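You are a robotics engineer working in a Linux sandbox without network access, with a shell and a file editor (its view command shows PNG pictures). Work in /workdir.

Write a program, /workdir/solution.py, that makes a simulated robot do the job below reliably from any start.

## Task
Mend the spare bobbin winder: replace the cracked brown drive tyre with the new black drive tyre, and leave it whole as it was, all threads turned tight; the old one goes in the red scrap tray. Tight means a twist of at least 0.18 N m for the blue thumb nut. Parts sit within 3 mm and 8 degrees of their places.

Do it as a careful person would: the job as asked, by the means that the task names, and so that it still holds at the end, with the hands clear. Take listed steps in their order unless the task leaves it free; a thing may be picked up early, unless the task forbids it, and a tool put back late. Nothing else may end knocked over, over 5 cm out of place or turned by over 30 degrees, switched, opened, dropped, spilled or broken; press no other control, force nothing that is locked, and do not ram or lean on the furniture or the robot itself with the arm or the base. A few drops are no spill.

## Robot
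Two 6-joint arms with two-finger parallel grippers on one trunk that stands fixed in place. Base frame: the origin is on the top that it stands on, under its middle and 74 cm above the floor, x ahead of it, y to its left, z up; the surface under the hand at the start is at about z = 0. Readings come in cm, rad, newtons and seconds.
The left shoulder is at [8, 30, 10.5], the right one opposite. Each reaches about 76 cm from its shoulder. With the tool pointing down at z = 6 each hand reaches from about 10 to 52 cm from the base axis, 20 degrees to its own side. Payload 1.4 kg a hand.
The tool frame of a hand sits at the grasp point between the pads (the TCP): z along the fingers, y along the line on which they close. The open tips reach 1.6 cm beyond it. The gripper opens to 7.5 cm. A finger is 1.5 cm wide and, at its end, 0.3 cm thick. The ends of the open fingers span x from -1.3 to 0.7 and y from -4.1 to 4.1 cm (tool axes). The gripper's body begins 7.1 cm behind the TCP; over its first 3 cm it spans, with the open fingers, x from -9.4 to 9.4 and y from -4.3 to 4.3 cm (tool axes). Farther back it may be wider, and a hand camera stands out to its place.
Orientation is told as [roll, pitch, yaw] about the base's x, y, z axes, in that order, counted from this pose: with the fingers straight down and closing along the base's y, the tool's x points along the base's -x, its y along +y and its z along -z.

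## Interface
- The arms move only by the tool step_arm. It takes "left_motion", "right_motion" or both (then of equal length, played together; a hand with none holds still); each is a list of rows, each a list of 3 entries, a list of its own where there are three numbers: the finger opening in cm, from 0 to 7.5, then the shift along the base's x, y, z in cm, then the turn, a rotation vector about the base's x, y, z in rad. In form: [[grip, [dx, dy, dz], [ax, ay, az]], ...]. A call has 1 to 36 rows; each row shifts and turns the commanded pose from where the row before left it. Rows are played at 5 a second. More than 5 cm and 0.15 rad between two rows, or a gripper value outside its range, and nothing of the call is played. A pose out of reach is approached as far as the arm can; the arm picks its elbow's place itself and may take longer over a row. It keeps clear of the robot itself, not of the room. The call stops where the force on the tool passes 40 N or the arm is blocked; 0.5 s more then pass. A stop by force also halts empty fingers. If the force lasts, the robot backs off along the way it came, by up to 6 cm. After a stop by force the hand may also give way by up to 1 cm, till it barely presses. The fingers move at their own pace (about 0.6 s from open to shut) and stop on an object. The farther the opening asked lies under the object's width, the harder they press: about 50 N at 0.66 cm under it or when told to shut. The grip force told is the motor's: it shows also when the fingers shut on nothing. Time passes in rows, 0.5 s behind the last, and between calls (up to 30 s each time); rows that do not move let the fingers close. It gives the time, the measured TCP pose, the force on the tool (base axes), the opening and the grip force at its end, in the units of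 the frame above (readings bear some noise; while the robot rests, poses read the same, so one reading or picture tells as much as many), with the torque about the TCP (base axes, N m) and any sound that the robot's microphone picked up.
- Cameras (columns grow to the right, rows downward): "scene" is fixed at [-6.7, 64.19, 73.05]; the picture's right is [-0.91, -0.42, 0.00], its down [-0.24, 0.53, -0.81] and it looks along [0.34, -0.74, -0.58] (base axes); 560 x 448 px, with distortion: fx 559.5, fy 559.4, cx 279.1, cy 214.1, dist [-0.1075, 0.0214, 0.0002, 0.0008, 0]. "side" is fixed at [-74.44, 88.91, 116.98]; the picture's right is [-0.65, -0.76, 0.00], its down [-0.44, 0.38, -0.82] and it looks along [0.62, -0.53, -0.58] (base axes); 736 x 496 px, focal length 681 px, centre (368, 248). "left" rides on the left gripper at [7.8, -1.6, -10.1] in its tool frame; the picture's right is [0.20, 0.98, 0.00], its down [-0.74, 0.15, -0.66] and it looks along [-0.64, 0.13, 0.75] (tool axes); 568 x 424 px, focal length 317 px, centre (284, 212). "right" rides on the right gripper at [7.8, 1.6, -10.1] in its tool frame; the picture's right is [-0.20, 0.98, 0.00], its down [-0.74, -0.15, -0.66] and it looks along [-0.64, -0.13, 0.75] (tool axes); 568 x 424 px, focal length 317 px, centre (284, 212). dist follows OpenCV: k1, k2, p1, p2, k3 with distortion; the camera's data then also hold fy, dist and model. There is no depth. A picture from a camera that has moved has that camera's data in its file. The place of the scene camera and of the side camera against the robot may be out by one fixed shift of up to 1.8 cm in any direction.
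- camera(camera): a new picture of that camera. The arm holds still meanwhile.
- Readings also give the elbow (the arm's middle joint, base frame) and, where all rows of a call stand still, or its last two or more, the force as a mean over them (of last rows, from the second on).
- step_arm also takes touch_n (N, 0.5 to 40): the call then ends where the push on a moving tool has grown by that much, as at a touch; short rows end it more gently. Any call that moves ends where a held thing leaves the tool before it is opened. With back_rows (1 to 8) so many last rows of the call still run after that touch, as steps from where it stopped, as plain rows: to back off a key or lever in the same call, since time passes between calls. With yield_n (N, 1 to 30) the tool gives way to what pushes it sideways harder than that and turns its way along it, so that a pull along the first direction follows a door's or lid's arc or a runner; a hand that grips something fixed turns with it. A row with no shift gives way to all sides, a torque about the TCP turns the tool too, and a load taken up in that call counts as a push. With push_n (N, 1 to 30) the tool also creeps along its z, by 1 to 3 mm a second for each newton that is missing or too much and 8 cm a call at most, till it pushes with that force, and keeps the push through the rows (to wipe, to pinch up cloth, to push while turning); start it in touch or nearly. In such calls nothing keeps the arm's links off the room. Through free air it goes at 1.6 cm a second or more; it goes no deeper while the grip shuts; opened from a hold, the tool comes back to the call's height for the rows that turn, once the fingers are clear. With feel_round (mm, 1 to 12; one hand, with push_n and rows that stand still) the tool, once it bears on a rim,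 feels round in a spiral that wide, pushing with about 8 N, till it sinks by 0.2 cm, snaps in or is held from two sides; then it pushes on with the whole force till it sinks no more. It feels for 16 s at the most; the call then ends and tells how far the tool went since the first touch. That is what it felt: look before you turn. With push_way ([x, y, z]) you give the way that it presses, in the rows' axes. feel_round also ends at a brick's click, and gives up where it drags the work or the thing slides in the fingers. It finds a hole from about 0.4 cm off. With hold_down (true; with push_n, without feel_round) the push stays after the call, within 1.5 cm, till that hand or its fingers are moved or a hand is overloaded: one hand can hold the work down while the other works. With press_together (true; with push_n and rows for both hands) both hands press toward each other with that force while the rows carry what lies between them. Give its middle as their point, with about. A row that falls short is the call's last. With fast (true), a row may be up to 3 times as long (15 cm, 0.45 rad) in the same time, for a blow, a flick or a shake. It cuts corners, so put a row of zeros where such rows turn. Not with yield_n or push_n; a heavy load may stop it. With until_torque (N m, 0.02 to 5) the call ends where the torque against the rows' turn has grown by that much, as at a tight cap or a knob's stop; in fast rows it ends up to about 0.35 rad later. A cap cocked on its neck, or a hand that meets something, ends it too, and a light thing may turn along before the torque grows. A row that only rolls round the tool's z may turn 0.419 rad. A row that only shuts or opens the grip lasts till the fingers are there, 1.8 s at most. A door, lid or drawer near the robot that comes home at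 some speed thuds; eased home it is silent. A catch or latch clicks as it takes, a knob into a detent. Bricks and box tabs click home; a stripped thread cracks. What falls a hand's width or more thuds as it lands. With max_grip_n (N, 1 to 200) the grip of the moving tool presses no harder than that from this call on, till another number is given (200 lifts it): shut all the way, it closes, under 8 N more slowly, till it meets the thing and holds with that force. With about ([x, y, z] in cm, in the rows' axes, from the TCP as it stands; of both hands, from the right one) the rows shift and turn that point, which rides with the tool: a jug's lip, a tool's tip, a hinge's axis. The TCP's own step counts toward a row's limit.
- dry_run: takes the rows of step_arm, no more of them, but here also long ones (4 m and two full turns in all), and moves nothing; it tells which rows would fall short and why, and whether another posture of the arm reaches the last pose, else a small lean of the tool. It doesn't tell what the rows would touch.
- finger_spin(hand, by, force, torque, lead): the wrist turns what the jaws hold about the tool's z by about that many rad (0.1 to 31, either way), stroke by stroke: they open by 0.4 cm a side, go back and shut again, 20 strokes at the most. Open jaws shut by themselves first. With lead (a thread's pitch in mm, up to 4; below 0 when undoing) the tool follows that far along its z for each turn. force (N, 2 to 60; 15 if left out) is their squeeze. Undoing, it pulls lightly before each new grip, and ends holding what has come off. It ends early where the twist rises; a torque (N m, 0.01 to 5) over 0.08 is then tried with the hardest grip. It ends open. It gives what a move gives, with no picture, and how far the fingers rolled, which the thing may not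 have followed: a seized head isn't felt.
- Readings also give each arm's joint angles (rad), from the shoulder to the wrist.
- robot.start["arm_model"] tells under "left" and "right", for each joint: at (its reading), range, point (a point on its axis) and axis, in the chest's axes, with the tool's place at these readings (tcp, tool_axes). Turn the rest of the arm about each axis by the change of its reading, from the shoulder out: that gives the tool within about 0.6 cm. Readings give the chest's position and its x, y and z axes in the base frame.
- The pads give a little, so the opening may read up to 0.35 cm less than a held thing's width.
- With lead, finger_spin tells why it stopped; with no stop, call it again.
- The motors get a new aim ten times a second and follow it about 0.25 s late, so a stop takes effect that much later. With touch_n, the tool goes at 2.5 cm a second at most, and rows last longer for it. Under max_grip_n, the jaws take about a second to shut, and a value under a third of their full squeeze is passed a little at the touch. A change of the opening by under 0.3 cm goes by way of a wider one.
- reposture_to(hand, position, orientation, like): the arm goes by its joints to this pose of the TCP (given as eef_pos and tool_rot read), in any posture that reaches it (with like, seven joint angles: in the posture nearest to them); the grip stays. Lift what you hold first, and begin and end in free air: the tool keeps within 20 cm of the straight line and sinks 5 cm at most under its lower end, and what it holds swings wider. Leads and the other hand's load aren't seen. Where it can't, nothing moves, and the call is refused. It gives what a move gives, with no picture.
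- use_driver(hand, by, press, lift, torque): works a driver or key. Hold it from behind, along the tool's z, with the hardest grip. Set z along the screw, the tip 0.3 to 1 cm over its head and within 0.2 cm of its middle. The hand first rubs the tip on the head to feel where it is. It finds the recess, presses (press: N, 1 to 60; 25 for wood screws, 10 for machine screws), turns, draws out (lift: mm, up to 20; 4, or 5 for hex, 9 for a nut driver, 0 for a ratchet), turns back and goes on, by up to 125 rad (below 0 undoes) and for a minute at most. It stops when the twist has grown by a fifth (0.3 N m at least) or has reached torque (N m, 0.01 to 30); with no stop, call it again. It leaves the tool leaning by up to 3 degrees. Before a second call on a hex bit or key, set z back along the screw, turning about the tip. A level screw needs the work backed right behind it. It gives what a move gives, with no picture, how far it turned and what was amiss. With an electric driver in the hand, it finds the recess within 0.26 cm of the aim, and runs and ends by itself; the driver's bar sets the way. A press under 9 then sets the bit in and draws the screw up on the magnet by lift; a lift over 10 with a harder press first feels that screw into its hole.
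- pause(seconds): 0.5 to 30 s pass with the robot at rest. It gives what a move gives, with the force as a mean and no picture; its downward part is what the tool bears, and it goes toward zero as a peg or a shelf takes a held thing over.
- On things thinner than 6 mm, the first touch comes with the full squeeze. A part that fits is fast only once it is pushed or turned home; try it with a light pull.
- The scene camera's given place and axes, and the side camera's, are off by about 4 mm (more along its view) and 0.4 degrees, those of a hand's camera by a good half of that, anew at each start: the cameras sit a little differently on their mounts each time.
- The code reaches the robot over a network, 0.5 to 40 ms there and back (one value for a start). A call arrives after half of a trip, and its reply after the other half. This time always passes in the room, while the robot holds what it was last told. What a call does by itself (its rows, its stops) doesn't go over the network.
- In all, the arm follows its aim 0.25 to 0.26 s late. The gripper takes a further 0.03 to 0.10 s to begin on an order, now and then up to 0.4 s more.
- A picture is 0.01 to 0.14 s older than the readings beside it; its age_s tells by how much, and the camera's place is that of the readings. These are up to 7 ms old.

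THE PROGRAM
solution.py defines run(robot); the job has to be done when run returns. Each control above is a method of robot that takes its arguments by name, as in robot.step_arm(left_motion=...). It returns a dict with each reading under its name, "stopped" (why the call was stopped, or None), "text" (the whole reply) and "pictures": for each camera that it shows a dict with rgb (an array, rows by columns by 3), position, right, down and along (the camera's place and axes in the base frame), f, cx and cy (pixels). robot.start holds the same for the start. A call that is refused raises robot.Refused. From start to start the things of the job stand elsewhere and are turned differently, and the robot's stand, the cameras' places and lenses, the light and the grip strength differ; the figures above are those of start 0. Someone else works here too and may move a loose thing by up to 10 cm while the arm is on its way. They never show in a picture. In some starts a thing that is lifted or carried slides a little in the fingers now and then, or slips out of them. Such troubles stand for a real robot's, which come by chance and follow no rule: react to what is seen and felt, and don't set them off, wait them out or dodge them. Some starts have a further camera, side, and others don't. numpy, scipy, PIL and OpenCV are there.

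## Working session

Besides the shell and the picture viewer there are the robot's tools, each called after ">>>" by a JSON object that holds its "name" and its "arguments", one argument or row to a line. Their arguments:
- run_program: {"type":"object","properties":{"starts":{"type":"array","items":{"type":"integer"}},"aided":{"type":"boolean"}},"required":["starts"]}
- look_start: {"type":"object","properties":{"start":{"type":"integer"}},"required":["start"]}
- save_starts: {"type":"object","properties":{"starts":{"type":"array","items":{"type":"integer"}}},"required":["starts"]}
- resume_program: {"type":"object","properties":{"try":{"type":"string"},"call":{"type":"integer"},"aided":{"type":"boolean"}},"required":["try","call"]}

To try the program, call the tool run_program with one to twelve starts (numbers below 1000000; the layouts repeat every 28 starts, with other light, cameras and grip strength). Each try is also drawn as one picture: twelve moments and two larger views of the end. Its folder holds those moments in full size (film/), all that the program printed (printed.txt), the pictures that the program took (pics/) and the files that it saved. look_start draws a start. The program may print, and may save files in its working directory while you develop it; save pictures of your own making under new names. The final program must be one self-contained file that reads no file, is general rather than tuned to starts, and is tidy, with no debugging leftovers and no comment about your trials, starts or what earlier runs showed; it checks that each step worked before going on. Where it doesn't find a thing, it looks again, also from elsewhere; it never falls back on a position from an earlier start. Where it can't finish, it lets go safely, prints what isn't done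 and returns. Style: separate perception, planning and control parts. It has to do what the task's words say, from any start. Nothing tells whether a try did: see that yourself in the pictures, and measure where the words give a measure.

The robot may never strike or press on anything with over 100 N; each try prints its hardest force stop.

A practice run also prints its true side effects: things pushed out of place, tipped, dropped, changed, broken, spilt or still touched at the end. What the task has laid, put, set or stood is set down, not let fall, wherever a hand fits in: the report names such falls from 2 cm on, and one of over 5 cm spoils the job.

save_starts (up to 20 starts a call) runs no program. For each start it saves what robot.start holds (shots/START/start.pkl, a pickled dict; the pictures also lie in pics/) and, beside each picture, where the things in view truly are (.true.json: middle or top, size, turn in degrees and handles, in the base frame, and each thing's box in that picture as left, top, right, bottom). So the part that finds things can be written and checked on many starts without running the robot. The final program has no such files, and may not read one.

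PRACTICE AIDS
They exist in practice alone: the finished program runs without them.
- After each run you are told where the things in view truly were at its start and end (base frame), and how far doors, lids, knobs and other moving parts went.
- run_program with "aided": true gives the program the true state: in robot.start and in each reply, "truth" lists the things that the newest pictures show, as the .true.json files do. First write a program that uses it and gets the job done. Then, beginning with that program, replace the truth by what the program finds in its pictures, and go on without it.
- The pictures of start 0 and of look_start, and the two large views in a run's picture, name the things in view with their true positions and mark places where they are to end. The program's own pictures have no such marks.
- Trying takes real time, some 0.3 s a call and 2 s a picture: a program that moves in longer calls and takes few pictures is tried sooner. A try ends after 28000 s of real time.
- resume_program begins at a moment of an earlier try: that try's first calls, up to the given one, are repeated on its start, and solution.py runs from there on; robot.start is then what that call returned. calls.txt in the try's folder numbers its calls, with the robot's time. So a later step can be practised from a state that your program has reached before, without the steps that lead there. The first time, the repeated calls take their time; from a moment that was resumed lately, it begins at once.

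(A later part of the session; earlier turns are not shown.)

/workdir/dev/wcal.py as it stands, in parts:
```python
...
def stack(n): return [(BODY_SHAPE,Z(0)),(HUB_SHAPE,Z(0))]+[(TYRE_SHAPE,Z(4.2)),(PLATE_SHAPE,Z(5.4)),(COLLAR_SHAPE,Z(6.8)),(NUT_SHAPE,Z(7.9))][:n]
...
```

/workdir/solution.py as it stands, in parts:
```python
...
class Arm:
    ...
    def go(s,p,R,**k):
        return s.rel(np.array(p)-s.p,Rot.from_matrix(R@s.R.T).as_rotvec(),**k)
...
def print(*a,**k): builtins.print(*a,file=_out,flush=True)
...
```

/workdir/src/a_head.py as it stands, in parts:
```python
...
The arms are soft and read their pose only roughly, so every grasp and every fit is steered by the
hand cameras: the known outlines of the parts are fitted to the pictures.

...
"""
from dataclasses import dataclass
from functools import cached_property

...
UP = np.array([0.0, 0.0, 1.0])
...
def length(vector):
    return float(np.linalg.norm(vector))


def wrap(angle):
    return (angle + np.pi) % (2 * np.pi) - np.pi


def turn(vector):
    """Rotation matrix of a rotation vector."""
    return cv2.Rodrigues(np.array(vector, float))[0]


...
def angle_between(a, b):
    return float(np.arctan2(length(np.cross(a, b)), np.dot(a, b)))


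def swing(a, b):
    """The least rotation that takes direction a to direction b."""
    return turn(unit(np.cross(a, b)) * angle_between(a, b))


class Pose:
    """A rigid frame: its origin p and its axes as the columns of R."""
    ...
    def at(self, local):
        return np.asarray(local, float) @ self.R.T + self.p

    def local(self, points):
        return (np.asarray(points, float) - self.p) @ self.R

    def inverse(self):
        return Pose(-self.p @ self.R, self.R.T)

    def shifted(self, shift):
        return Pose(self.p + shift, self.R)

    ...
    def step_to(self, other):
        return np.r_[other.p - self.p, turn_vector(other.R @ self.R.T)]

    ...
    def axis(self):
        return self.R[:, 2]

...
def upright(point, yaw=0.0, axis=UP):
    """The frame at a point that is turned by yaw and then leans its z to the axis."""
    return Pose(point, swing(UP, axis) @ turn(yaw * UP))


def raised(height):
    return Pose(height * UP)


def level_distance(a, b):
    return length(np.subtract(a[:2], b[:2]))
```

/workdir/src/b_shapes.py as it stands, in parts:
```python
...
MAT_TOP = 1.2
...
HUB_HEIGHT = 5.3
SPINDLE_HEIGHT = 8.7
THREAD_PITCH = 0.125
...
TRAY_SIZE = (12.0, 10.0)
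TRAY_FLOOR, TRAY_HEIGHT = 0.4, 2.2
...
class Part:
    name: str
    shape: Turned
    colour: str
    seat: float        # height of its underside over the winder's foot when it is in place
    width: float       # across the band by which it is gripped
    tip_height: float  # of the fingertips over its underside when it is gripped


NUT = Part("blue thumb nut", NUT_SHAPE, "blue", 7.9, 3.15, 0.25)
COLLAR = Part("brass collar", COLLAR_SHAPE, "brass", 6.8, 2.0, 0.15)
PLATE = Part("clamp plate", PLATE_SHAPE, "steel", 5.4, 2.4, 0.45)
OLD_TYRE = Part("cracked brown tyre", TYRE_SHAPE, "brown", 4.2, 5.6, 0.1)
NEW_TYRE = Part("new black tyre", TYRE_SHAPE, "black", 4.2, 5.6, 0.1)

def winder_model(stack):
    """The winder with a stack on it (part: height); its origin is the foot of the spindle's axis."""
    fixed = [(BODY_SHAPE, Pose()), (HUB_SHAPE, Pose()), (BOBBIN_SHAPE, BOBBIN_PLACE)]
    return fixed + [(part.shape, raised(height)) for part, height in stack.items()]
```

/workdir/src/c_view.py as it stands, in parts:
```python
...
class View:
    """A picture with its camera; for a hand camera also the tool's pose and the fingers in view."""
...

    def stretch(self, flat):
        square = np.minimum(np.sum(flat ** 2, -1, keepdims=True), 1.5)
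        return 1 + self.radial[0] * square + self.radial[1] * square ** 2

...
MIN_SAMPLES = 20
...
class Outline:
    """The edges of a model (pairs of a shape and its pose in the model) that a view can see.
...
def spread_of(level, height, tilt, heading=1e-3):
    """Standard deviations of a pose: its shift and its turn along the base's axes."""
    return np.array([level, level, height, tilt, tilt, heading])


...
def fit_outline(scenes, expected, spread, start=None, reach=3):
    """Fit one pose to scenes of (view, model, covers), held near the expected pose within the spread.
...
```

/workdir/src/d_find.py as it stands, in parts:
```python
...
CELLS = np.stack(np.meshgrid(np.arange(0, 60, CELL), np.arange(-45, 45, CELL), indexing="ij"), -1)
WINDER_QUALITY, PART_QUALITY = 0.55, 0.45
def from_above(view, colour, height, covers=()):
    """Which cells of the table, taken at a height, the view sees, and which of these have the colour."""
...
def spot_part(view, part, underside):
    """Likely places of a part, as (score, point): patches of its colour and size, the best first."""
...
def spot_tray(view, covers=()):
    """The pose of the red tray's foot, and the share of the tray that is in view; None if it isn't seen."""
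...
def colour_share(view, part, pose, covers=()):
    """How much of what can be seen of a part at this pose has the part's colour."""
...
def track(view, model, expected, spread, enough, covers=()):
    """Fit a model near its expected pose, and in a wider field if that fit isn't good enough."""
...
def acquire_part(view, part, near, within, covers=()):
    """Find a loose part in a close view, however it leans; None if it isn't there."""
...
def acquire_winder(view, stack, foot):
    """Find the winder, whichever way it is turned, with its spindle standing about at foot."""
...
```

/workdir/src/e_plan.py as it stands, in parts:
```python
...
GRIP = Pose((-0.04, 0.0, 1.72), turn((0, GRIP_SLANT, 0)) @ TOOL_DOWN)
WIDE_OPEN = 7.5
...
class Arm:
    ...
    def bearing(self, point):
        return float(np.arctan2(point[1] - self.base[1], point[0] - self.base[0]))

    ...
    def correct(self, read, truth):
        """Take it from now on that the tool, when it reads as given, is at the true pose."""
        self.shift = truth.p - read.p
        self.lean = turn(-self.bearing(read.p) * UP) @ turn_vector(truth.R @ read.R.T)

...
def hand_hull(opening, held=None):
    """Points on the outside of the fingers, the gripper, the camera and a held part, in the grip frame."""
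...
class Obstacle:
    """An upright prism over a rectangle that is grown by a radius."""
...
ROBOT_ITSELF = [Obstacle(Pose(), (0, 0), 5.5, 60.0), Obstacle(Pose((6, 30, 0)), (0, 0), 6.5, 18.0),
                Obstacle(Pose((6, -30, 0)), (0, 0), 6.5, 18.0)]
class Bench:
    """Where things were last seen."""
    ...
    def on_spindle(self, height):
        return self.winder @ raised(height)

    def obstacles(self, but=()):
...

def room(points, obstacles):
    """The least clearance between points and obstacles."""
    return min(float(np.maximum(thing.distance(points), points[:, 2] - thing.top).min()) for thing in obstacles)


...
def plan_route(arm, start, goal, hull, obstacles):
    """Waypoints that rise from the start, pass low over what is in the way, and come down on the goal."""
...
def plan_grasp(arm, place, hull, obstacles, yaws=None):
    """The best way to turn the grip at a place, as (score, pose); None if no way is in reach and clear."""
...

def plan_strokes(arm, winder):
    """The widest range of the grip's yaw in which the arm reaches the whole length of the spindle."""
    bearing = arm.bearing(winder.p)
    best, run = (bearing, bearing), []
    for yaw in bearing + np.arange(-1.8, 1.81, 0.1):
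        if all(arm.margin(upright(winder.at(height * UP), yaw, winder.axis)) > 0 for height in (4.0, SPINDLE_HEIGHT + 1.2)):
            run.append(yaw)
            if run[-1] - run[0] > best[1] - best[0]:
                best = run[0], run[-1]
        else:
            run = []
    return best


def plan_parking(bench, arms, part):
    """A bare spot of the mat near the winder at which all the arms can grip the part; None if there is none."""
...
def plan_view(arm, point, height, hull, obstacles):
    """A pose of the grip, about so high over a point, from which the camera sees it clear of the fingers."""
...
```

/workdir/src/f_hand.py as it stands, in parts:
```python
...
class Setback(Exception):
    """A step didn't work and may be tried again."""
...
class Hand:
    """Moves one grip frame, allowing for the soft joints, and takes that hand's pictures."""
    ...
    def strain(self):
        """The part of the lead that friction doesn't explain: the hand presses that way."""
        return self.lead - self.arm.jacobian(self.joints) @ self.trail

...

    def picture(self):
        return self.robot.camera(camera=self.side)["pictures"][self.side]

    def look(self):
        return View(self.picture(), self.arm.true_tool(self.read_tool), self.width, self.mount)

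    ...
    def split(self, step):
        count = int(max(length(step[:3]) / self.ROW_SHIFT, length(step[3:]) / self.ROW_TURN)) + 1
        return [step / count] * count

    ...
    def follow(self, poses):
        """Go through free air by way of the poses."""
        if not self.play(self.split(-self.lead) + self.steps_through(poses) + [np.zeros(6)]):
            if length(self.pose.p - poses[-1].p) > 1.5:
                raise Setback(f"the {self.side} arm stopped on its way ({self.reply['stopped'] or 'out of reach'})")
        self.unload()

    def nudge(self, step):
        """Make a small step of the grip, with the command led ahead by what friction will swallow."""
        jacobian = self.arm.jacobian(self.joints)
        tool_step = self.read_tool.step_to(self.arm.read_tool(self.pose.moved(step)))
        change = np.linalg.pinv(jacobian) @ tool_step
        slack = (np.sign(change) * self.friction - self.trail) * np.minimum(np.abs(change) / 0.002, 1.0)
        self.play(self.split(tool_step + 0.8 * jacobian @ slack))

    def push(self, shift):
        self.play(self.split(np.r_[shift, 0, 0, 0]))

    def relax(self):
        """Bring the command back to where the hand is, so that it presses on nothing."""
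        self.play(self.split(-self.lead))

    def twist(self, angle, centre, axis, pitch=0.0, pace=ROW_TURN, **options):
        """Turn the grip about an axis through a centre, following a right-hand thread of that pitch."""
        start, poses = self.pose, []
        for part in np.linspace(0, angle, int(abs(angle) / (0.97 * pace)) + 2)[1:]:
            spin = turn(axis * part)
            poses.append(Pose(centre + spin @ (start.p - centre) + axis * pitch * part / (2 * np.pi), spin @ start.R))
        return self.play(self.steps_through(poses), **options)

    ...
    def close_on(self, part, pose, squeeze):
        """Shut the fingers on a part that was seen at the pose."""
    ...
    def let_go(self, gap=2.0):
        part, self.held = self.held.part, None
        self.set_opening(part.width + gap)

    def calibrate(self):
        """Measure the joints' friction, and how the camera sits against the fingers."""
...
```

```bash
cd /workdir; python - <<'E'
import re
def sub(f,a,b):
    s=open(f).read(); assert a in s,(f,a); open(f,'w').write(s.replace(a,b,1))
sub('src/a_head.py','from dataclasses import dataclass\n','from copy import copy\nfrom dataclasses import dataclass\n')
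sub('src/c_view.py','''    def stretch(self, flat):''','''    def taken_from(self, tool):
        """The same picture, with the tool that took it at another pose."""
        view = copy(self)
        view.tool, view.camera = tool, tool @ self.tool.inverse() @ self.camera
        return view

    def stretch(self, flat):''')
s=open('src/d_find.py').read()
s+='''def track_held(view, held):
    """Fit a part between the fingers; gives its pose in the grip frame."""
    view, model = view.taken_from(GRIP.inverse()), [(held.part.shape, Pose())]
    spread = np.array([0.15, 0.04, 0.04, 0.02, 0.03, 1e-3])
    fit = fit_outline([(view, model, ())], held.pose, spread)
    if fit.quality < 0.65:
        wider = fit_outline([(view, model, ())], held.pose, np.array([0.5, 0.05, 0.4, 0.05, 0.3, 1e-3]), reach=10)
        fit = wider if wider.quality > fit.quality + 0.04 else fit
    return fit


def height_on_spindle(view, part, winder, lowest, highest, covers=()):
    """The height, within a range, at which a part sits on the spindle, and the quality of that fit."""
    model, heights = [(part.shape, Pose())], np.arange(lowest, highest + 0.01, 0.05)
    outlines = [Outline(view, model, winder @ raised(height), covers) for height in heights]
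    votes = [outline.votes(np.zeros((1, 2)))[0] if len(outline) >= MIN_SAMPLES else 0 for outline in outlines]
    fit = fit_outline([(view, model, covers)], winder @ raised(heights[np.argmax(votes)]), spread_of(0.02, 0.2, 0.01), reach=2)
    return winder.local(fit.pose.p)[2], fit.quality * (colour_share(view, part, fit.pose, covers) > 0.4)


'''
open('src/d_find.py','w').write(s)
sub('src/e_plan.py','''def room(points, obstacles):''','''def tray_walls(tray):
    x, y = np.divide(TRAY_SIZE, 2)
    return [Obstacle(tray @ Pose(middle), half, 0.3, MAT_TOP + TRAY_HEIGHT + 3)
            for middle, half in (((x, 0, 0), (0, y)), ((-x, 0, 0), (0, y)), ((0, y, 0), (x, 0)), ((0, -y, 0), (x, 0)))]


def room(points, obstacles):''')
sub('src/e_plan.py','''def plan_strokes(''','''def plan_scrapping(arm, tray):
    """The grip that lays the old tyre in the middle of the tray, as plan_grasp gives it."""
    hull = hand_hull(OLD_TYRE.width + 0.8)
    place = Pose(tray.at((TRAY_FLOOR + OLD_TYRE.tip_height) * UP))
    yaws = [yaw for yaw in arm.bearing(place.p) + np.linspace(-1.8, 1.8, 25)
            if room(upright(place.p, yaw).at(hull), ROBOT_ITSELF) > 2]
    return plan_grasp(arm, place, hull[hull[:, 2] < 2.2], tray_walls(tray), yaws)


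def plan_strokes(''')
sub('src/f_hand.py','''    def relax(self):''','''    def touch_down(self, most):
        """Go down in small steps, by so much at most, until the hand rests on something; tells whether it does."""
        floor = self.pose.p[2] - most
        self.nudge(np.r_[-0.25 * UP, 0, 0, 0])
        while self.pose.p[2] > floor:
            before = self.pose.p[2]
            self.push(-0.3 * UP)
            if before - self.pose.p[2] < 0.14 and self.strain[2] < -0.3 or self.strain[2] < -0.9:
                return True
        return False

    def relax(self):''')
E
cat > src/g_job.py <<'E'
# ======================================================================================================
# Control: getting about and looking
# ======================================================================================================

class Scout:
    """Takes the hands about the bench, and keeps the record of the bench up to date by looking."""

    SEARCH_POINTS = [(x, y, MAT_TOP) for y in (0, -16, 14, -32) for x in (32, 16)]

    def __init__(self, robot):
        self.robot, self.bench = robot, Bench()
        self.hands = [Hand(robot, side) for side in ("left", "right")]
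        self.fixed_cameras = [name for name in ("scene", "side") if name in robot.start["pictures"]]
        self.camera_shifts = {name: np.zeros(3) for name in self.fixed_cameras}
        self.worker, self.helper = self.hands

    def travel(self, hand, goal, but=()):
        for other in self.hands:
            if other is not hand:
                self.withdraw(other)
        hand.follow(plan_route(hand.arm, hand.pose, goal, hand.hull, self.bench.obstacles(but)))

    def withdraw(self, hand):
        if level_distance(hand.pose.p, hand.home.p) > 4:
            hand.follow(plan_route(hand.arm, hand.pose, hand.home, hand.hull, self.bench.obstacles()))

    def look_at(self, hand, point, height):
        self.travel(hand, plan_view(hand.arm, np.asarray(point, float), height, hand.hull, self.bench.obstacles()))
        return hand.look()

    def nearest_hand(self, point):
        return min(self.hands, key=lambda hand: level_distance(hand.arm.base, point))

    def fixed_views(self):
        views = {name: View(self.robot.camera(camera=name)["pictures"][name]) for name in self.fixed_cameras}
        for name, view in views.items():
            view.camera = view.camera.shifted(self.camera_shifts[name])
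        return views

    def search_views(self):
        """Views of the whole bench: first the fixed cameras', then the hands' from one place after another."""
        for hand in self.hands:
            self.withdraw(hand)
        yield from self.fixed_views().values()
        for point in self.SEARCH_POINTS:
            yield self.look_at(self.nearest_hand(point), point, 14.0)

    def take_bearings(self, hand, view, seen):
        """The winder stands upright on the mat: correct the arm's readings by how its camera saw it."""
        tool = Pose(view.tool.p, swing(seen.axis, UP) @ view.tool.R)
        winder = tool @ view.tool.inverse() @ seen
        if hand is self.worker:
            self.bench.winder = Pose(np.r_[winder.p[:2], MAT_TOP], winder.R)
        tool = tool.shifted(self.bench.winder.p - winder.p)
        hand.arm.correct(hand.read_tool, tool)
        return view.taken_from(tool)

    def note_bare_mat(self, view):
        self.bench.bare_mat |= from_above(view, "green", MAT_TOP)[1]

    def sight_winder(self, hand, foot):
        """Look for the winder from close by, with its spindle standing about at foot; tells whether it is there."""
        view = self.look_at(hand, foot + 6 * UP, 7.0)
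        for _, nut in spot_part(view, NUT, MAT_TOP + NUT.seat)[:1]:
            foot = nut - NUT.seat * UP if level_distance(nut, foot) < 6 else foot
        seen = acquire_winder(view, self.bench.stack, foot)
        if seen is not None:
            self.note_bare_mat(self.take_bearings(hand, view, seen))
        return seen is not None

    def find_winder(self):
        for view in self.search_views():
            for score, nut in spot_part(view, NUT, MAT_TOP + NUT.seat):
                self.worker, self.helper = sorted(self.hands, key=lambda hand: abs(level_distance(hand.arm.base, nut) - 33))
                if score > 0.65 and self.sight_winder(self.worker, nut - NUT.seat * UP):
                    return
        raise Setback("the winder can't be found")

    def watch_winder(self, hand):
        """Take a picture at the winder; fit the held part, if any, and the winder to it."""
        view = hand.look()
        if hand.held:
            fit = track_held(view, hand.held)
            if fit.quality > PART_QUALITY:
                hand.held.pose = fit.pose
        model, spread = winder_model(self.bench.stack), spread_of(0.3, 0.2, 0.01, 0.03)
        fit = track(view, model, self.bench.winder, spread, 0.62, hand.covers)
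        if fit.quality < 0.45:
            raise Setback("the winder isn't where it was")
        return self.take_bearings(hand, view, fit.pose)

    def find_tray(self):
        for view in self.search_views():
            found = spot_tray(view)
            if found and found[0] > 0.6:
                self.bench.tray = found[1]
                return
        raise Setback("the red scrap tray can't be found")

    def find_part(self, part):
        """Search the bench for a loose part; each likely place is looked at from close by."""
        tried = []
        for view in self.search_views():
            for score, point in spot_part(view, part, MAT_TOP):
                if score > 0.75 and all(level_distance(point, other) > 3 for other in tried):
                    tried.append(point)
                    pose = acquire_part(self.look_at(self.nearest_hand(point), point, 9.0), part, point, 5.0)
                    if pose is not None:
                        self.bench.loose[part] = pose
                        return
        raise Setback(f"the {part.name} can't be found")

    def survey(self):
        for hand in self.hands:
            hand.calibrate()
        views = self.fixed_views()
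        self.find_winder()
        for name, view in views.items():
            for _, nut in spot_part(view, NUT, MAT_TOP + NUT.seat):
                if level_distance(nut, self.bench.winder.p) < 5:
                    self.camera_shifts[name] = self.bench.on_spindle(NUT.seat).p - nut
                    view.camera = view.camera.shifted(self.camera_shifts[name])
                    self.note_bare_mat(view)
        self.sight_winder(self.helper, self.bench.winder.p)
        self.find_tray()
        self.find_part(NEW_TYRE)


# ======================================================================================================
# Control: handling the parts
# ======================================================================================================

SQUEEZE = 25.0
HOVER = 4.5


class Fitter:
    """The hand work: gripping, setting down, threading on the spindle, and turning the nut."""

    def __init__(self, scout):
        self.scout, self.bench = scout, scout.bench

    @staticmethod
    def steer(hand, aim, tolerance, tries=5):
        """Look and correct until the grip is at the pose that aim gives from a fresh picture."""
        for _ in range(tries):
            goal = aim()
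            step = hand.pose.step_to(goal)
            if length(step[:2]) < tolerance and abs(step[2]) < max(tolerance, 0.1) and length(step[3:5]) < 0.04:
                return True
            hand.nudge(step)
        return False

    # ---- on the mat ----

    def grasp_for(self, hand, part):
        place = self.bench.loose[part] @ raised(part.tip_height)
        if angle_between(place.axis, UP) < 0.12:
            place = Pose(place.p)
        return plan_grasp(hand.arm, place, hand_hull(part.width + part.gap), self.bench.obstacles(but=(part,)))

    def pick_up(self, hand, part):
        """Take a loose part from the bench."""
        bench = self.bench
        hand.opening = WIDE_OPEN
        for _ in range(4):
            grasp = self.grasp_for(hand, part)
            if grasp is None:
                raise Setback(f"the {hand.side} hand can't get at the {part.name}")
            hover = grasp[1] @ raised(HOVER)
            if length(hover.p - hand.pose.p) < 1.5 and length(hand.pose.step_to(hover)[3:]) < 0.25:
                break
            self.scout.travel(hand, hover)
            seen = acquire_part(hand.look(), part, bench.loose.pop(part).p, 12.0)
            if seen is None:
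                raise Setback(f"the {part.name} isn't where it was")
            bench.loose[part] = seen
        grip = grasp[1]

        def over_part(height):
            fit = track(hand.look(), [(part.shape, Pose())], bench.loose[part], spread_of(0.3, 0.15, 0.02), 0.6)
            if fit.quality < PART_QUALITY:
                raise Setback(f"the {part.name} isn't where it was")
            bench.loose[part] = fit.pose
            return Pose(fit.pose.p + height * grip.axis, grip.R)

        hand.opening = min(part.width + part.gap, WIDE_OPEN)
        hand.follow([grip @ raised(part.shape.height + 0.6)])
        self.steer(hand, lambda: over_part(part.shape.height + 0.5), 0.25, 3)
        self.steer(hand, lambda: over_part(part.tip_height + 0.4), 0.2, 3)
        hand.touch_down(1.5)
        hand.relax()
        over_part(0)
        hand.close_on(part, bench.loose[part], SQUEEZE)
        del bench.loose[part]
        hand.follow([hand.pose.shifted(2.5 * UP)])
        fit = track_held(hand.look(), hand.held)
        if fit.quality > PART_QUALITY:
            hand.held.pose = fit.pose

    def set_down(self, hand, place, gap):
        """Lower the held part from over a place until it rests there, and let go."""
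        part = hand.held.part
        hand.follow([hand.holding_at(place + 1.2 * UP, UP, hand.pose.yaw)])
        if not hand.touch_down(3.2):
            raise Setback(f"nothing bears the {part.name} where it was to be set down")
        hand.relax()
        self.bench.loose[part] = Pose((hand.pose @ hand.held.pose).p)
        hand.let_go(gap)
        hand.follow([hand.pose.shifted(HOVER * UP)])

    def park(self, hand, hands):
        """Lay the held part on a bare spot of the mat that all of these hands reach."""
        part = hand.held.part
        for _ in range(4):
            spot = plan_parking(self.bench, [each.arm for each in hands], part)
            if spot is None:
                break
            grasp = plan_grasp(hand.arm, Pose(spot + part.tip_height * UP), hand_hull(part.width + 2.2), self.bench.obstacles())
            self.scout.travel(hand, hand.holding_at(spot + 3.5 * UP, UP, grasp[1].yaw))
            seen, green = from_above(hand.look(), "green", MAT_TOP, hand.covers)
            under = np.linalg.norm(CELLS - spot[:2], axis=2) < part.shape.radius + 0.8
            if np.sum(seen & under & ~green) <= 0.1 * np.sum(seen & under):
                return self.set_down(hand, spot, part.gap)
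            self.bench.bare_mat &= green | ~seen | (np.linalg.norm(CELLS - spot[:2], axis=2) > 8)
        raise Setback(f"there is no room on the mat for the {part.name}")

    def scrap(self, hand):
        """Lay the held tyre in the tray."""
        found = spot_tray(self.scout.look_at(hand, self.bench.tray.p, 11.0), hand.covers)
        if found is None or found[0] < 0.5:
            self.bench.tray = None
            raise Setback("the tray isn't where it was")
        self.bench.tray = found[1]
        grasp = plan_scrapping(hand.arm, self.bench.tray)
        if grasp is None:
            raise Setback(f"the {hand.side} hand doesn't reach the tray")
        floor = self.bench.tray.at(TRAY_FLOOR * UP)
        self.scout.travel(hand, hand.holding_at(floor + 3.5 * UP, UP, grasp[1].yaw))
        self.set_down(hand, floor, 0.8)

    # ---- at the spindle ----

    def spindle_yaw(self, hand):
        first, last = plan_strokes(hand.arm, self.bench.winder)
        return float(np.clip(hand.arm.bearing(self.bench.winder.p), first, last))

    def on_axis(self, height, yaw):
        return upright(self.bench.on_spindle(height).p, yaw)

    def grip_on_spindle(self, hand, part, yaw):
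        """Bring the open fingers round the top part of the stack, and shut them."""
        def aim(height):
            self.scout.watch_winder(hand)
            return self.on_axis(height, yaw)

        if level_distance(hand.pose.p, self.bench.winder.p) > 1.0 or hand.pose.p[2] > MAT_TOP + SPINDLE_HEIGHT + 1:
            hand.opening = WIDE_OPEN
            self.scout.travel(hand, self.on_axis(SPINDLE_HEIGHT + 2.8, yaw))
            hand.opening = min(part.width + 2.4, WIDE_OPEN)
            hand.follow([aim(SPINDLE_HEIGHT + 2.0), self.on_axis(self.bench.stack[part] + part.tip_height + 0.7, yaw)])
        self.steer(hand, lambda: aim(self.bench.stack[part] + part.tip_height), 0.12)
        hand.close_on(part, self.bench.on_spindle(self.bench.stack[part]), SQUEEZE)
        del self.bench.stack[part]

    def held_height(self, hand):
        return self.bench.winder.local((hand.pose @ hand.held.pose).p)[2]

    def leave_on_spindle(self, hand):
        hand.relax()
        self.bench.stack[hand.held.part] = self.held_height(hand)
        hand.let_go(2.4)

    def draw_off(self, hand):
        """Lift the held part along the spindle until it is clear of it."""
        hand.nudge(np.r_[0.3 * UP, 0, 0, 0])
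        while (height := self.held_height(hand)) < SPINDLE_HEIGHT + 0.6:
            hand.push(min(1.0, SPINDLE_HEIGHT + 1.0 - height) * UP)
            if hand.strain[2] > 1.0:
                part = hand.held.part
                self.leave_on_spindle(hand)
                raise Setback(f"the {part.name} sticks on the spindle")

    def take_off(self, hand, part):
        self.grip_on_spindle(hand, part, self.spindle_yaw(hand))
        self.draw_off(hand)

    def nut_is_loose(self, hand):
        """Try the held nut with a light pull."""
        before = hand.pose.p[2]
        hand.relax()
        hand.nudge(np.r_[0.7 * UP, 0, 0, 0])
        return hand.pose.p[2] - before > 0.42

    def unscrew(self, hand):
        first, last = plan_strokes(hand.arm, self.bench.winder)
        for _ in range(int(60 / max(last - first, 1.0))):
            self.grip_on_spindle(hand, NUT, first)
            hand.twist(last - first, self.bench.winder.p, UP, THREAD_PITCH)
            if self.nut_is_loose(hand):
                return self.draw_off(hand)
            self.leave_on_spindle(hand)
            hand.twist(first - last, self.bench.winder.p, UP)
            self.measure_nut(hand)
        raise Setback("the thumb nut doesn't come off")

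    def measure_nut(self, hand):
        self.bench.stack.pop(NUT, None)
        view = self.scout.watch_winder(hand)
        height, quality = height_on_spindle(view, NUT, self.bench.winder, NUT.seat - 0.2, SPINDLE_HEIGHT + 0.2)
        if quality < PART_QUALITY:
            raise Setback("the thumb nut isn't on the spindle")
        self.bench.stack[NUT] = height

    def centre_over(self, hand, height, yaw, tolerance, offset=np.zeros(3)):
        """Steer the held part on to the spindle's axis at a height."""
        def aim():
            self.scout.watch_winder(hand)
            return hand.holding_at(self.bench.on_spindle(height).p + offset, UP, yaw)

        return self.steer(hand, aim, tolerance, 7)

    def bring_over_spindle(self, hand, yaw):
        self.scout.travel(hand, hand.holding_at(self.bench.on_spindle(SPINDLE_HEIGHT + 1.6).p, UP, yaw))
        self.centre_over(hand, SPINDLE_HEIGHT + 1.0, yaw, 0.3)

    def put_on(self, hand, part):
        """Thread the held part on the spindle and down to its seat."""
        yaw = self.spindle_yaw(hand)
        self.bring_over_spindle(hand, yaw)
        mouth, tolerance = (HUB_HEIGHT, 0.08) if part is NEW_TYRE else (SPINDLE_HEIGHT, 0.04)
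        for attempt in range(8):
            offset = 0.07 * ((attempt + 1) // 2) * (-1) ** attempt * turn(yaw * UP)[:, 0]
            self.centre_over(hand, mouth + 0.25, yaw, tolerance, offset)
            hand.touch_down(mouth - part.seat + 1.0)
            self.scout.watch_winder(hand)
            if self.held_height(hand) < part.seat + 0.3:
                break
            hand.relax()
            hand.nudge(np.r_[0.3 * UP, 0, 0, 0])
        else:
            raise Setback(f"the {part.name} doesn't go on the spindle")
        self.leave_on_spindle(hand)
        self.bench.stack[part] = part.seat
        hand.follow([self.on_axis(SPINDLE_HEIGHT + 2.0, yaw)])
        self.scout.watch_winder(hand)

    def start_nut(self, hand):
        first, last = plan_strokes(hand.arm, self.bench.winder)
        self.bring_over_spindle(hand, last)
        for attempt in range(6):
            offset = 0.07 * ((attempt + 1) // 2) * (-1) ** attempt * turn(last * UP)[:, 0]
            self.centre_over(hand, SPINDLE_HEIGHT + 0.25, last, 0.04, offset)
            hand.touch_down(1.2)
            self.scout.watch_winder(hand)
            hand.twist(first - last, self.bench.winder.p, UP, THREAD_PITCH, 0.1, until_torque=0.2)
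            self.scout.watch_winder(hand)
            if not self.nut_is_loose(hand):
                self.leave_on_spindle(hand)
                return
            hand.twist(wrap(last - hand.pose.yaw - 2) + 2, self.bench.winder.p, UP)
        raise Setback("the thumb nut doesn't take on its thread")

    def tighten(self, hand):
        first, last = plan_strokes(hand.arm, self.bench.winder)
        for _ in range(int(60 / max(last - first, 1.0))):
            hand.twist(wrap(last - hand.pose.yaw - 2) + 2, self.bench.winder.p, UP)
            self.measure_nut(hand)
            pace = 0.1 if self.bench.stack[NUT] > NUT.seat + 0.3 else 0.035
            self.grip_on_spindle(hand, NUT, last)
            free = hand.twist(first - last, self.bench.winder.p, UP, THREAD_PITCH, pace, until_torque=0.22)
            self.leave_on_spindle(hand)
            if not free:
                self.measure_nut(hand)
                if self.bench.stack[NUT] < NUT.seat + 0.15:
                    return
        raise Setback("the thumb nut doesn't come tight")


def run(robot):
    scout = Scout(robot)
    fitter, bench = Fitter(scout), scout.bench
    scout.survey()
    worker, helper = scout.worker, scout.helper
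    fitter.unscrew(worker)
    fitter.park(worker, [worker])
    for part in (COLLAR, PLATE):
        fitter.take_off(worker, part)
        fitter.park(worker, [worker])
    fitter.take_off(worker, OLD_TYRE)
    if plan_scrapping(worker.arm, bench.tray):
        fitter.scrap(worker)
    else:
        fitter.park(worker, scout.hands)
        fitter.pick_up(helper, OLD_TYRE)
        fitter.scrap(helper)
    if fitter.grasp_for(worker, NEW_TYRE) is None:
        fitter.pick_up(helper, NEW_TYRE)
        fitter.park(helper, scout.hands)
    for part in (NEW_TYRE, PLATE, COLLAR):
        fitter.pick_up(worker, part)
        fitter.put_on(worker, part)
    fitter.pick_up(worker, NUT)
    fitter.start_nut(worker)
    fitter.tighten(worker)
    scout.withdraw(worker)
E
python - <<'E'
def sub(f,a,b):
    s=open(f).read(); assert a in s,(f,a); open(f,'w').write(s.replace(a,b,1))
sub('/workdir/src/b_shapes.py','''when it is gripped
''','''when it is gripped
    gap: float         # by which the fingers open beyond its width to go round it on the mat
''')
sub('/workdir/src/b_shapes.py','3.15, 0.25)','3.15, 0.1, 2.0)')
sub('/workdir/src/b_shapes.py','2.0, 0.15)','2.0, 0.2, 2.0)')
sub('/workdir/src/b_shapes.py','2.4, 0.45)','2.4, 0.45, 1.2)')
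sub('/workdir/src/b_shapes.py','"brown", 4.2, 5.6, 0.1)','"brown", 4.2, 5.6, 0.0, 1.9)')
sub('/workdir/src/b_shapes.py','"black", 4.2, 5.6, 0.1)','"black", 4.2, 5.6, 0.0, 1.9)')
sub('/workdir/src/f_hand.py','''    def picture(self):''','''    def holding_at(self, point, axis, yaw):
        """The pose of the grip, turned to about this yaw, that puts the held part at a point along an axis."""
        grip = upright((0, 0, 0), yaw, axis) @ Pose(R=swing(self.held.pose.axis, UP))
        return grip.shifted(point - grip.at(self.held.pose.p))

    def picture(self):''')
E
cat > dev/tail.py <<'E'


# ---------------- DEV ONLY ----------------
import pickle as _pickle, time as _time, traceback as _tb, inspect as _inspect
_T=open('trace.txt','w'); _LOG=[]; _S=dict(n=0,depth=0,truth={},clock=0,pic=None,t0=_time.time())
def _f(x):
    if isinstance(x,Pose): return f"<{x.p[0]:.2f},{x.p[1]:.2f},{x.p[2]:.2f} y{x.yaw:.2f} a{x.axis[0]:.3f},{x.axis[1]:.3f}{'' if x.axis[2]>0 else ' DOWN'}>"
    if isinstance(x,Fit): return f"{_f(x.pose)}q{x.quality:.2f}n{x.samples}"
    if isinstance(x,Part): return x.name.split()[-1] if 'tyre' not in x.name else x.colour
    if isinstance(x,Held): return _f(x.part)+_f(x.pose)
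    if isinstance(x,Hand): return x.side[0].upper()
    if isinstance(x,(bool,np.bool_,int,str)) or x is None: return str(x)
    if isinstance(x,(float,np.floating)): return f"{x:.2f}"
    if isinstance(x,np.ndarray): return '['+','.join(f'{v:.2f}' for v in x.ravel())+']' if x.size<=7 else '_'
    if isinstance(x,(tuple,list)) and len(x)<=4: return '('+','.join(_f(v) for v in x)+')'
    return '_'
def _w(s): _T.write(f"{_S['n']:4d} {' '*_S['depth']}{s}\n"); _T.flush()
def _traced(fn,name,enter):
    def g(*a,**k):
        args=' '.join(s for s in map(_f,a) if s!='_' and '(_' not in s and s!='()')
        if enter: _w(f"> {name} {args}")
        _S['depth']+=enter; t=_time.process_time()
        try: r=fn(*a,**k)
        except Setback as e:
            if not getattr(e,'told',0): e.told=1; _w(f"! SETBACK in {name}: {e}")
            raise
        finally: _S['depth']-=enter
        t=_time.process_time()-t
        if not enter: _w(f"= {name} {args} -> {_f(r)}"+(f' [{t:.1f}s]' if t>0.5 else ''))
        elif r is not None and _f(r)!='_': _w(f"< {name} {_f(r)}")
        if not enter and a and isinstance(a[0],View):
            v=a[0]; _LOG.append(dict(kind=name,n=v._n,cam=v._cam,camera=(v.camera.p,v.camera.R),tool=v.tool and (v.tool.p,v.tool.R),opening=v.fingers and v.fingers.opening,args=_plain(a[1:]),result=_plain(r),truth=dict(_S['truth'])))
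        return r
    return g
def _plain(x):
    if isinstance(x,Pose): return ('Pose',x.p,x.R)
    if isinstance(x,Fit): return ('Fit',_plain(x.pose),x.quality,x.samples)
    if isinstance(x,Held): return ('Held',_plain(x.part),_plain(x.pose))
    if isinstance(x,(Part,Turned,Block)): return ('Name',([k for k,v in globals().items() if v is x and k.isupper()] or ['None'])[0])
    if isinstance(x,dict): return ('Dict',[(_plain(k),_plain(v)) for k,v in x.items()])
    if isinstance(x,(list,tuple)): return [_plain(v) for v in x]
    return x if isinstance(x,(np.ndarray,float,int,str,np.floating,bool,np.bool_)) else None
_vi=View.__init__
def _vinit(self,picture,*a,**k): _vi(self,picture,*a,**k); self._n=picture.get('_n',0); self._cam=picture.get('_cam')
View.__init__=_vinit
for _n,_v in list(globals().items()):
    if _inspect.isfunction(_v) and _n.split('_')[0] in ('track','acquire','spot','height','read','judge') and _n!='read_pixels' or _n in ('plan_parking','plan_strokes','plan_scrapping'): globals()[_n]=_traced(_v,_n,0)
for _c in [Hand]+[globals()[k] for k in ('Scout','Fitter','Carrier','NutDriver','Job') if k in globals()]:
    for _n,_v in list(vars(_c).items()):
        if _inspect.isfunction(_v) and _n[0]!='_' and not _inspect.isgeneratorfunction(_v) and _n not in ('reading','picture','look','play','split','steps_through','unload','holding_at','nearest_hand','note_bare_mat','on_axis','take_bearings','spindle_yaw','follow','push','withdraw','held_height','watch_winder'): setattr(_c,_n,_traced(_v,_n,1))
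_SHORT={'spare winder body':'W','black drive tyre':'new','clamp plate':'pl','brass collar':'co','blue thumb nut':'nut','cracked brown drive tyre':'old','scrap tray':'tray'}
class _Proxy:
    def __init__(s,r): s._r=r; s.start=r.start; s.Refused=r.Refused; s._truth(r.start)
    def _truth(s,r):
        out=''
        for t in r.get('truth') or []:
            k=_SHORT.get(t['name'])
            if k:
                v=(t.get('centre') or t.get('top'),t.get('yaw'),t.get('tilt'))
                if _S['truth'].get(k)!=v: out+=f" {k}{v[0]}y{v[1]}t{v[2]}".replace(', ',',')
                _S['truth'][k]=v
        if out: _w('TRUE'+out)
    def __getattr__(s,name):
        def call(**k):
            r=getattr(s._r,name)(**k); _S['n']+=1; _S['clock']=r.get('clock',_S['clock'])
            for c,p in (r.get('pictures') or {}).items(): p['_n']=_S['n']; p['_cam']=c
            if name=='step_arm':
                side='left' if 'left_motion' in k else 'right'; rows=k[side+'_motion']; g=lambda n: np.array(r[f'{side}_{n}'],float)
                opts={a:b for a,b in k.items() if 'motion' not in a}
                extra=[l for l in r['text'].split('\n') if not l.startswith(('left_','right_','clock','chest'))]
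                _w(f". {side[0].upper()} {len(rows)}r g{rows[0][0]:.1f} d{_f(np.sum([x[1] for x in rows],0))} r{_f(np.sum([x[2] for x in rows],0))} {opts or ''} -> {_f(g('eef_pos'))} {_f(g('tool_rot'))} F{np.round(g('contact_force')).astype(int).tolist()} T{_f(g('wrist_torque'))} w{float(g('gripper_width')):.2f}/{float(g('grip_force')):.0f} {'STOP '+str(r['stopped']) if r['stopped'] else ''} {' '.join(extra)[:200] if _S.setdefault('usual',extra)!=extra else ''}")
                _LOG.append(dict(kind='step',n=_S['n'],side=side,rows=rows,opts=opts,reply={a:b for a,b in r.items() if a not in('pictures','truth')}))
            s._truth(r); return r
        return call
_run=run
def run(robot):
    try: _run(_Proxy(robot))
    except Exception: e=_tb.format_exc(); _w(e); print(e[-300:])
    _pickle.dump(_LOG,open('log.pkl','wb')); print('calls',_S['n'],'clock',round(_S['clock']),'real',round(_time.time()-_S['t0']))
E
cat > dev/build.sh <<'E'
#!/bin/bash
cd /workdir; cat src/*.py > solution.py; [ "$1" = final ] || cat dev/tail.py >> solution.py; [ -n "$2" ] && cat $2 >> solution.py; python -m py_compile solution.py && wc -l solution.py
E
chmod +x dev/build.sh; dev/build.sh
```

```text
1570 solution.py
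```

>>> {"name": "run_program", "arguments": {
  "starts": [15],
  "aided": true
}}

```text
start 15: the program ran to its end; ended at 784 s after 620 calls; force stops 0; side effects: none; picture: runs/007_start15/film.png
truly, at the start (base frame, cm): spare winder body middle [26.2, -4.1, 5.6], turned -80.0 degrees; black drive tyre middle [16.4, -19.6, 1.8], turned 82.0 degrees; clamp plate middle [25.9, -1.9, 7.3], turned -80.0 degrees; brass collar middle [25.9, -1.9, 8.5], turned -80.0 degrees; blue thumb nut middle [25.9, -1.9, 9.9], turned -80.0 degrees; cracked brown drive tyre middle [25.9, -1.9, 6.0], turned -80.0 degrees; scrap tray top [35.6, -26.2, 1.6], turned -88.0 degrees; black release collar middle [37.2, 26.4, 2.4], turned -90.0 degrees; tension disc middle [37.2, 32.8, 2.3], turned -90.0 degrees; black release collar middle [43.4, 26.4, 2.4], turned -90.0 degrees; tension disc middle [43.4, 32.8, 2.3], turned -90.0 degrees; red scrap tray middle [35.6, -26.2, 2.3], turned -88.0 degrees; black release collar middle [31.0, 26.4, 2.4], turned -90.0 degrees; tension disc middle [31.0, 32.8, 2.3], turned -90.0 degrees; red cone spring middle [37.2, 20.0, 2.9], turned -90.0 degrees; tension disc middle [37.2, 39.2, 2.3], turned -90.0 degrees
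truly, at the end (base frame, cm): spare winder body middle [26.1, -4.1, 5.6], turned -81.0 degrees; black drive tyre middle [25.7, -2.0, 6.0], turned -178.0 degrees; clamp plate middle [25.8, -1.9, 7.3], turned -62.0 degrees; brass collar middle [25.8, -1.9, 8.5], turned -62.0 degrees; blue thumb nut middle [25.8, -1.9, 9.9], turned 165.0 degrees; cracked brown drive tyre middle [35.4, -26.3, 2.2], turned -135.0 degrees; scrap tray top [35.6, -26.1, 1.6], turned -88.0 degrees; tension disc middle [37.2, 32.8, 2.3], turned -90.0 degrees; tension disc middle [43.4, 32.8, 2.3], turned -90.0 degrees; black release collar middle [37.2, 26.4, 2.4], turned -90.0 degrees; black release collar middle [43.4, 26.4, 2.4], turned -90.0 degrees; red scrap tray middle [35.6, -26.1, 2.3], turned -88.0 degrees; tension disc middle [37.2, 39.2, 2.3], turned -90.0 degrees; tension disc middle [43.4, 39.2, 2.3], turned -90.0 degrees; tension disc middle [31.0, 32.8, 2.3], turned -90.0 degrees; black release collar middle [31.0, 26.4, 2.4], turned -90.0 degrees
calls 620 clock 784 real 1545
```

```bash
cd /workdir; R=runs/007_start15; grep -c camera $R/calls.txt; wc -l $R/trace.txt; grep -v '^ *[0-9]* *\. ' $R/trace.txt | cut -c1-210 | head -90
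```

```text
203
1465 runs/007_start15/trace.txt
   0 TRUE W[26.2,-4.1,5.6]y-80.0t0 new[16.4,-19.6,1.8]y82.0t0 pl[25.9,-1.9,7.3]y-80.0t0 co[25.9,-1.9,8.5]y-80.0t0 nut[25.9,-1.9,9.9]y-80.0t0 old[25.9,-1.9,6.0]y-80.0t0 tray[35.6,-26.2,1.6]y-88.0tNone
   0 > survey 
   0  > calibrate L
   4   > set_opening L 2.00
   6   > set_opening L 4.50
   8   > set_opening L 7.50
  10  > calibrate R
  14   > set_opening R 2.00
  16   > set_opening R 4.50
  18   > set_opening R 7.50
  20  > fixed_views 
  22  > find_winder 
  22   > fixed_views 
  24   = spot_part nut 9.10 -> ((0.94,[25.20,-1.50,9.10]),(0.47,[47.40,2.10,9.10]))
  24   > sight_winder R [25.20,-1.50,1.20]
  24    > look_at R [25.20,-1.50,7.20] 7.00
  24     > travel R <24.98,-1.83,14.20 y0.98 a0.000,0.000>
  26    = spot_part nut 9.10 -> ((0.96,[26.10,-2.70,9.10]),(0.65,[43.80,-4.50,9.10]))
  26    = acquire_winder [26.10,-2.70,1.20] -> <25.53,-2.96,0.98 y-1.43 a0.052,0.010> [1.0s]
  26   < sight_winder True
  26  = spot_part nut 9.10 -> ((0.94,[25.20,-1.50,9.10]),(0.50,[47.40,2.10,9.10]))
  26  = spot_part nut 9.10 -> ((0.88,[26.10,-1.80,9.10]))
  26  > sight_winder L [26.30,-2.81,1.20]
  26   > look_at L [26.30,-2.81,7.20] 7.00
  26    > travel L <26.09,-2.47,14.20 y-1.02 a0.000,0.000>
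  29   = spot_part nut 9.10 -> ((0.98,[26.40,-0.60,9.10]),(0.65,[44.40,0.90,9.10]))
  29   = acquire_winder [26.40,-0.60,1.20] -> <25.87,-0.44,0.92 y-1.43 a0.053,-0.028> [1.1s]
  29  < sight_winder True
  29  > find_tray 
  30   > fixed_views 
  32   = spot_tray  -> (0.99,<35.70,-26.40,1.20 y1.57 a0.000,0.000>)
  32  > find_part black
  32   > fixed_views 
  34   = spot_part black 1.20 -> ((0.86,[17.10,-20.10,1.20]),(0.74,[5.40,-8.40,1.20]),(0.58,[16.50,-42.00,1.20]))
  34   > look_at R [17.10,-20.10,1.20] 9.00
  34    > travel R <16.07,-18.88,10.20 y-0.87 a0.000,0.000>
  36   = spot_part black 1.20 -> ((0.99,[16.80,-20.70,1.20]),(0.58,[6.60,-27.60,1.20]),(0.45,[9.00,-42.60,1.20]))
  36   = acquire_part black [17.10,-20.10,1.20] 5.00 -> <16.73,-20.60,1.21 y-0.00 a-0.008,0.016>
  36 > unscrew R
  36  = plan_strokes <26.30,-2.81,1.20 y-1.43 a-0.000,0.000> -> (-0.77,2.63)
  36  > grip_on_spindle R nut -0.77
  36   > travel R <26.30,-2.81,12.70 y-0.77 a0.000,0.000>
  38   = track <26.30,-2.81,1.20 y-1.43 a-0.000,0.000> [0.30,0.30,0.20,0.01,0.01,0.03] 0.62 -> <26.41,-3.06,1.31 y-1.43 a-0.006,0.013>q0.85n556
  40   = track <26.34,-2.90,1.20 y-1.43 a0.000,-0.000> [0.30,0.30,0.20,0.01,0.01,0.03] 0.62 -> <26.38,-2.87,1.23 y-1.43 a-0.004,0.001>q0.81n540
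  40   > nudge R [0.12,-0.03,-0.57,-0.01,-0.01,0.01]
  42   = track <26.34,-2.86,1.20 y-1.43 a0.000,0.000> [0.30,0.30,0.20,0.01,0.01,0.03] 0.62 -> <26.39,-2.88,1.14 y-1.43 a-0.000,0.002>q0.80n538
  42   > nudge R [-0.04,-0.02,-0.27,-0.01,0.00,-0.00]
  44   = track <26.39,-2.86,1.20 y-1.43 a0.000,0.000> [0.30,0.30,0.20,0.01,0.01,0.03] 0.62 -> <26.35,-2.84,1.24 y-1.43 a-0.001,-0.000>q0.81n536
  44   > nudge R [-0.02,-0.00,-0.16,-0.00,0.00,0.00]
  46   = track <26.34,-2.85,1.20 y-1.43 a-0.000,-0.000> [0.30,0.30,0.20,0.01,0.01,0.03] 0.62 -> <26.36,-2.81,1.17 y-1.43 a-0.000,-0.001>q0.79n535
  46   > close_on R nut <26.36,-2.82,9.10 y-1.43 a-0.000,-0.000> 25.00
  46    > set_opening R 0
  47  > twist R 3.40 [26.36,-2.82,1.20] [0.00,0.00,1.00] 0.12
  48   TRUE co[25.9,-1.9,8.6]y-80.0t0 nut[25.9,-1.9,10.0]y110.0t0
  48  < twist True
  48  > nut_is_loose R
  48   > relax R
  49    TRUE nut[25.9,-1.9,10.0]y109.0t0
  49   > nudge R [0.00,0.00,0.70,0.00,0.00,0.00]
  50  < nut_is_loose False
  50  > leave_on_spindle R
  50   > relax R
  51   > let_go R 2.40
  51    > set_opening R 5.55
  52     TRUE nut[25.9,-1.9,9.9]y109.0t0
  52  > twist R -3.40 [26.36,-2.82,1.20] [0.00,0.00,1.00]
  53  < twist True
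  53  > measure_nut R
  54   = track <26.36,-2.82,1.20 y-1.43 a-0.000,-0.000> [0.30,0.30,0.20,0.01,0.01,0.03] 0.62 -> <26.36,-2.86,1.19 y-1.44 a0.000,-0.000>q0.67n546
  54   = height_on_spindle nut <26.36,-2.87,1.20 y-1.44 a0.000,0.000> 7.70 8.90 -> (7.96,0.73)
  54  > grip_on_spindle R nut -0.77
  55   = track <26.36,-2.87,1.20 y-1.44 a0.000,0.000> [0.30,0.30,0.20,0.01,0.01,0.03] 0.62 -> <26.35,-2.88,1.20 y-1.43 a0.001,0.002>q0.81n536
  55   > nudge R [-0.17,-0.08,-0.68,-0.02,0.03,0.01]
  57   = track <26.36,-2.86,1.20 y-1.43 a-0.000,-0.000> [0.30,0.30,0.20,0.01,0.01,0.03] 0.62 -> <26.43,-2.94,1.23 y-1.44 a0.002,-0.001>q0.80n541
  57   > nudge R [0.13,-0.19,-0.06,-0.01,-0.00,0.00]
  59   = track <26.46,-2.96,1.20 y-1.44 a0.000,-0.000> [0.30,0.30,0.20,0.01,0.01,0.03] 0.62 -> <26.47,-2.95,1.21 y-1.44 a-0.002,0.002>q0.79n538
  59   > close_on R nut <26.45,-2.93,9.16 y-1.44 a-0.000,0.000> 25.00
  59    > set_opening R 0
  60  > twist R 3.40 [26.45,-2.93,1.20] [0.00,0.00,1.00] 0.12
  61   TRUE nut[25.9,-1.9,10.0]y-57.0t0
  61  < twist True
  61  > nut_is_loose R
  61   > relax R
  62   > nudge R [0.00,0.00,0.70,0.00,0.00,0.00]
  63  < nut_is_loose False
  63  > leave_on_spindle R
  63   > relax R
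  64   > let_go R 2.40
  64    > set_opening R 5.55
  65  > twist R -3.40 [26.45,-2.93,1.20] [0.00,0.00,1.00]
```

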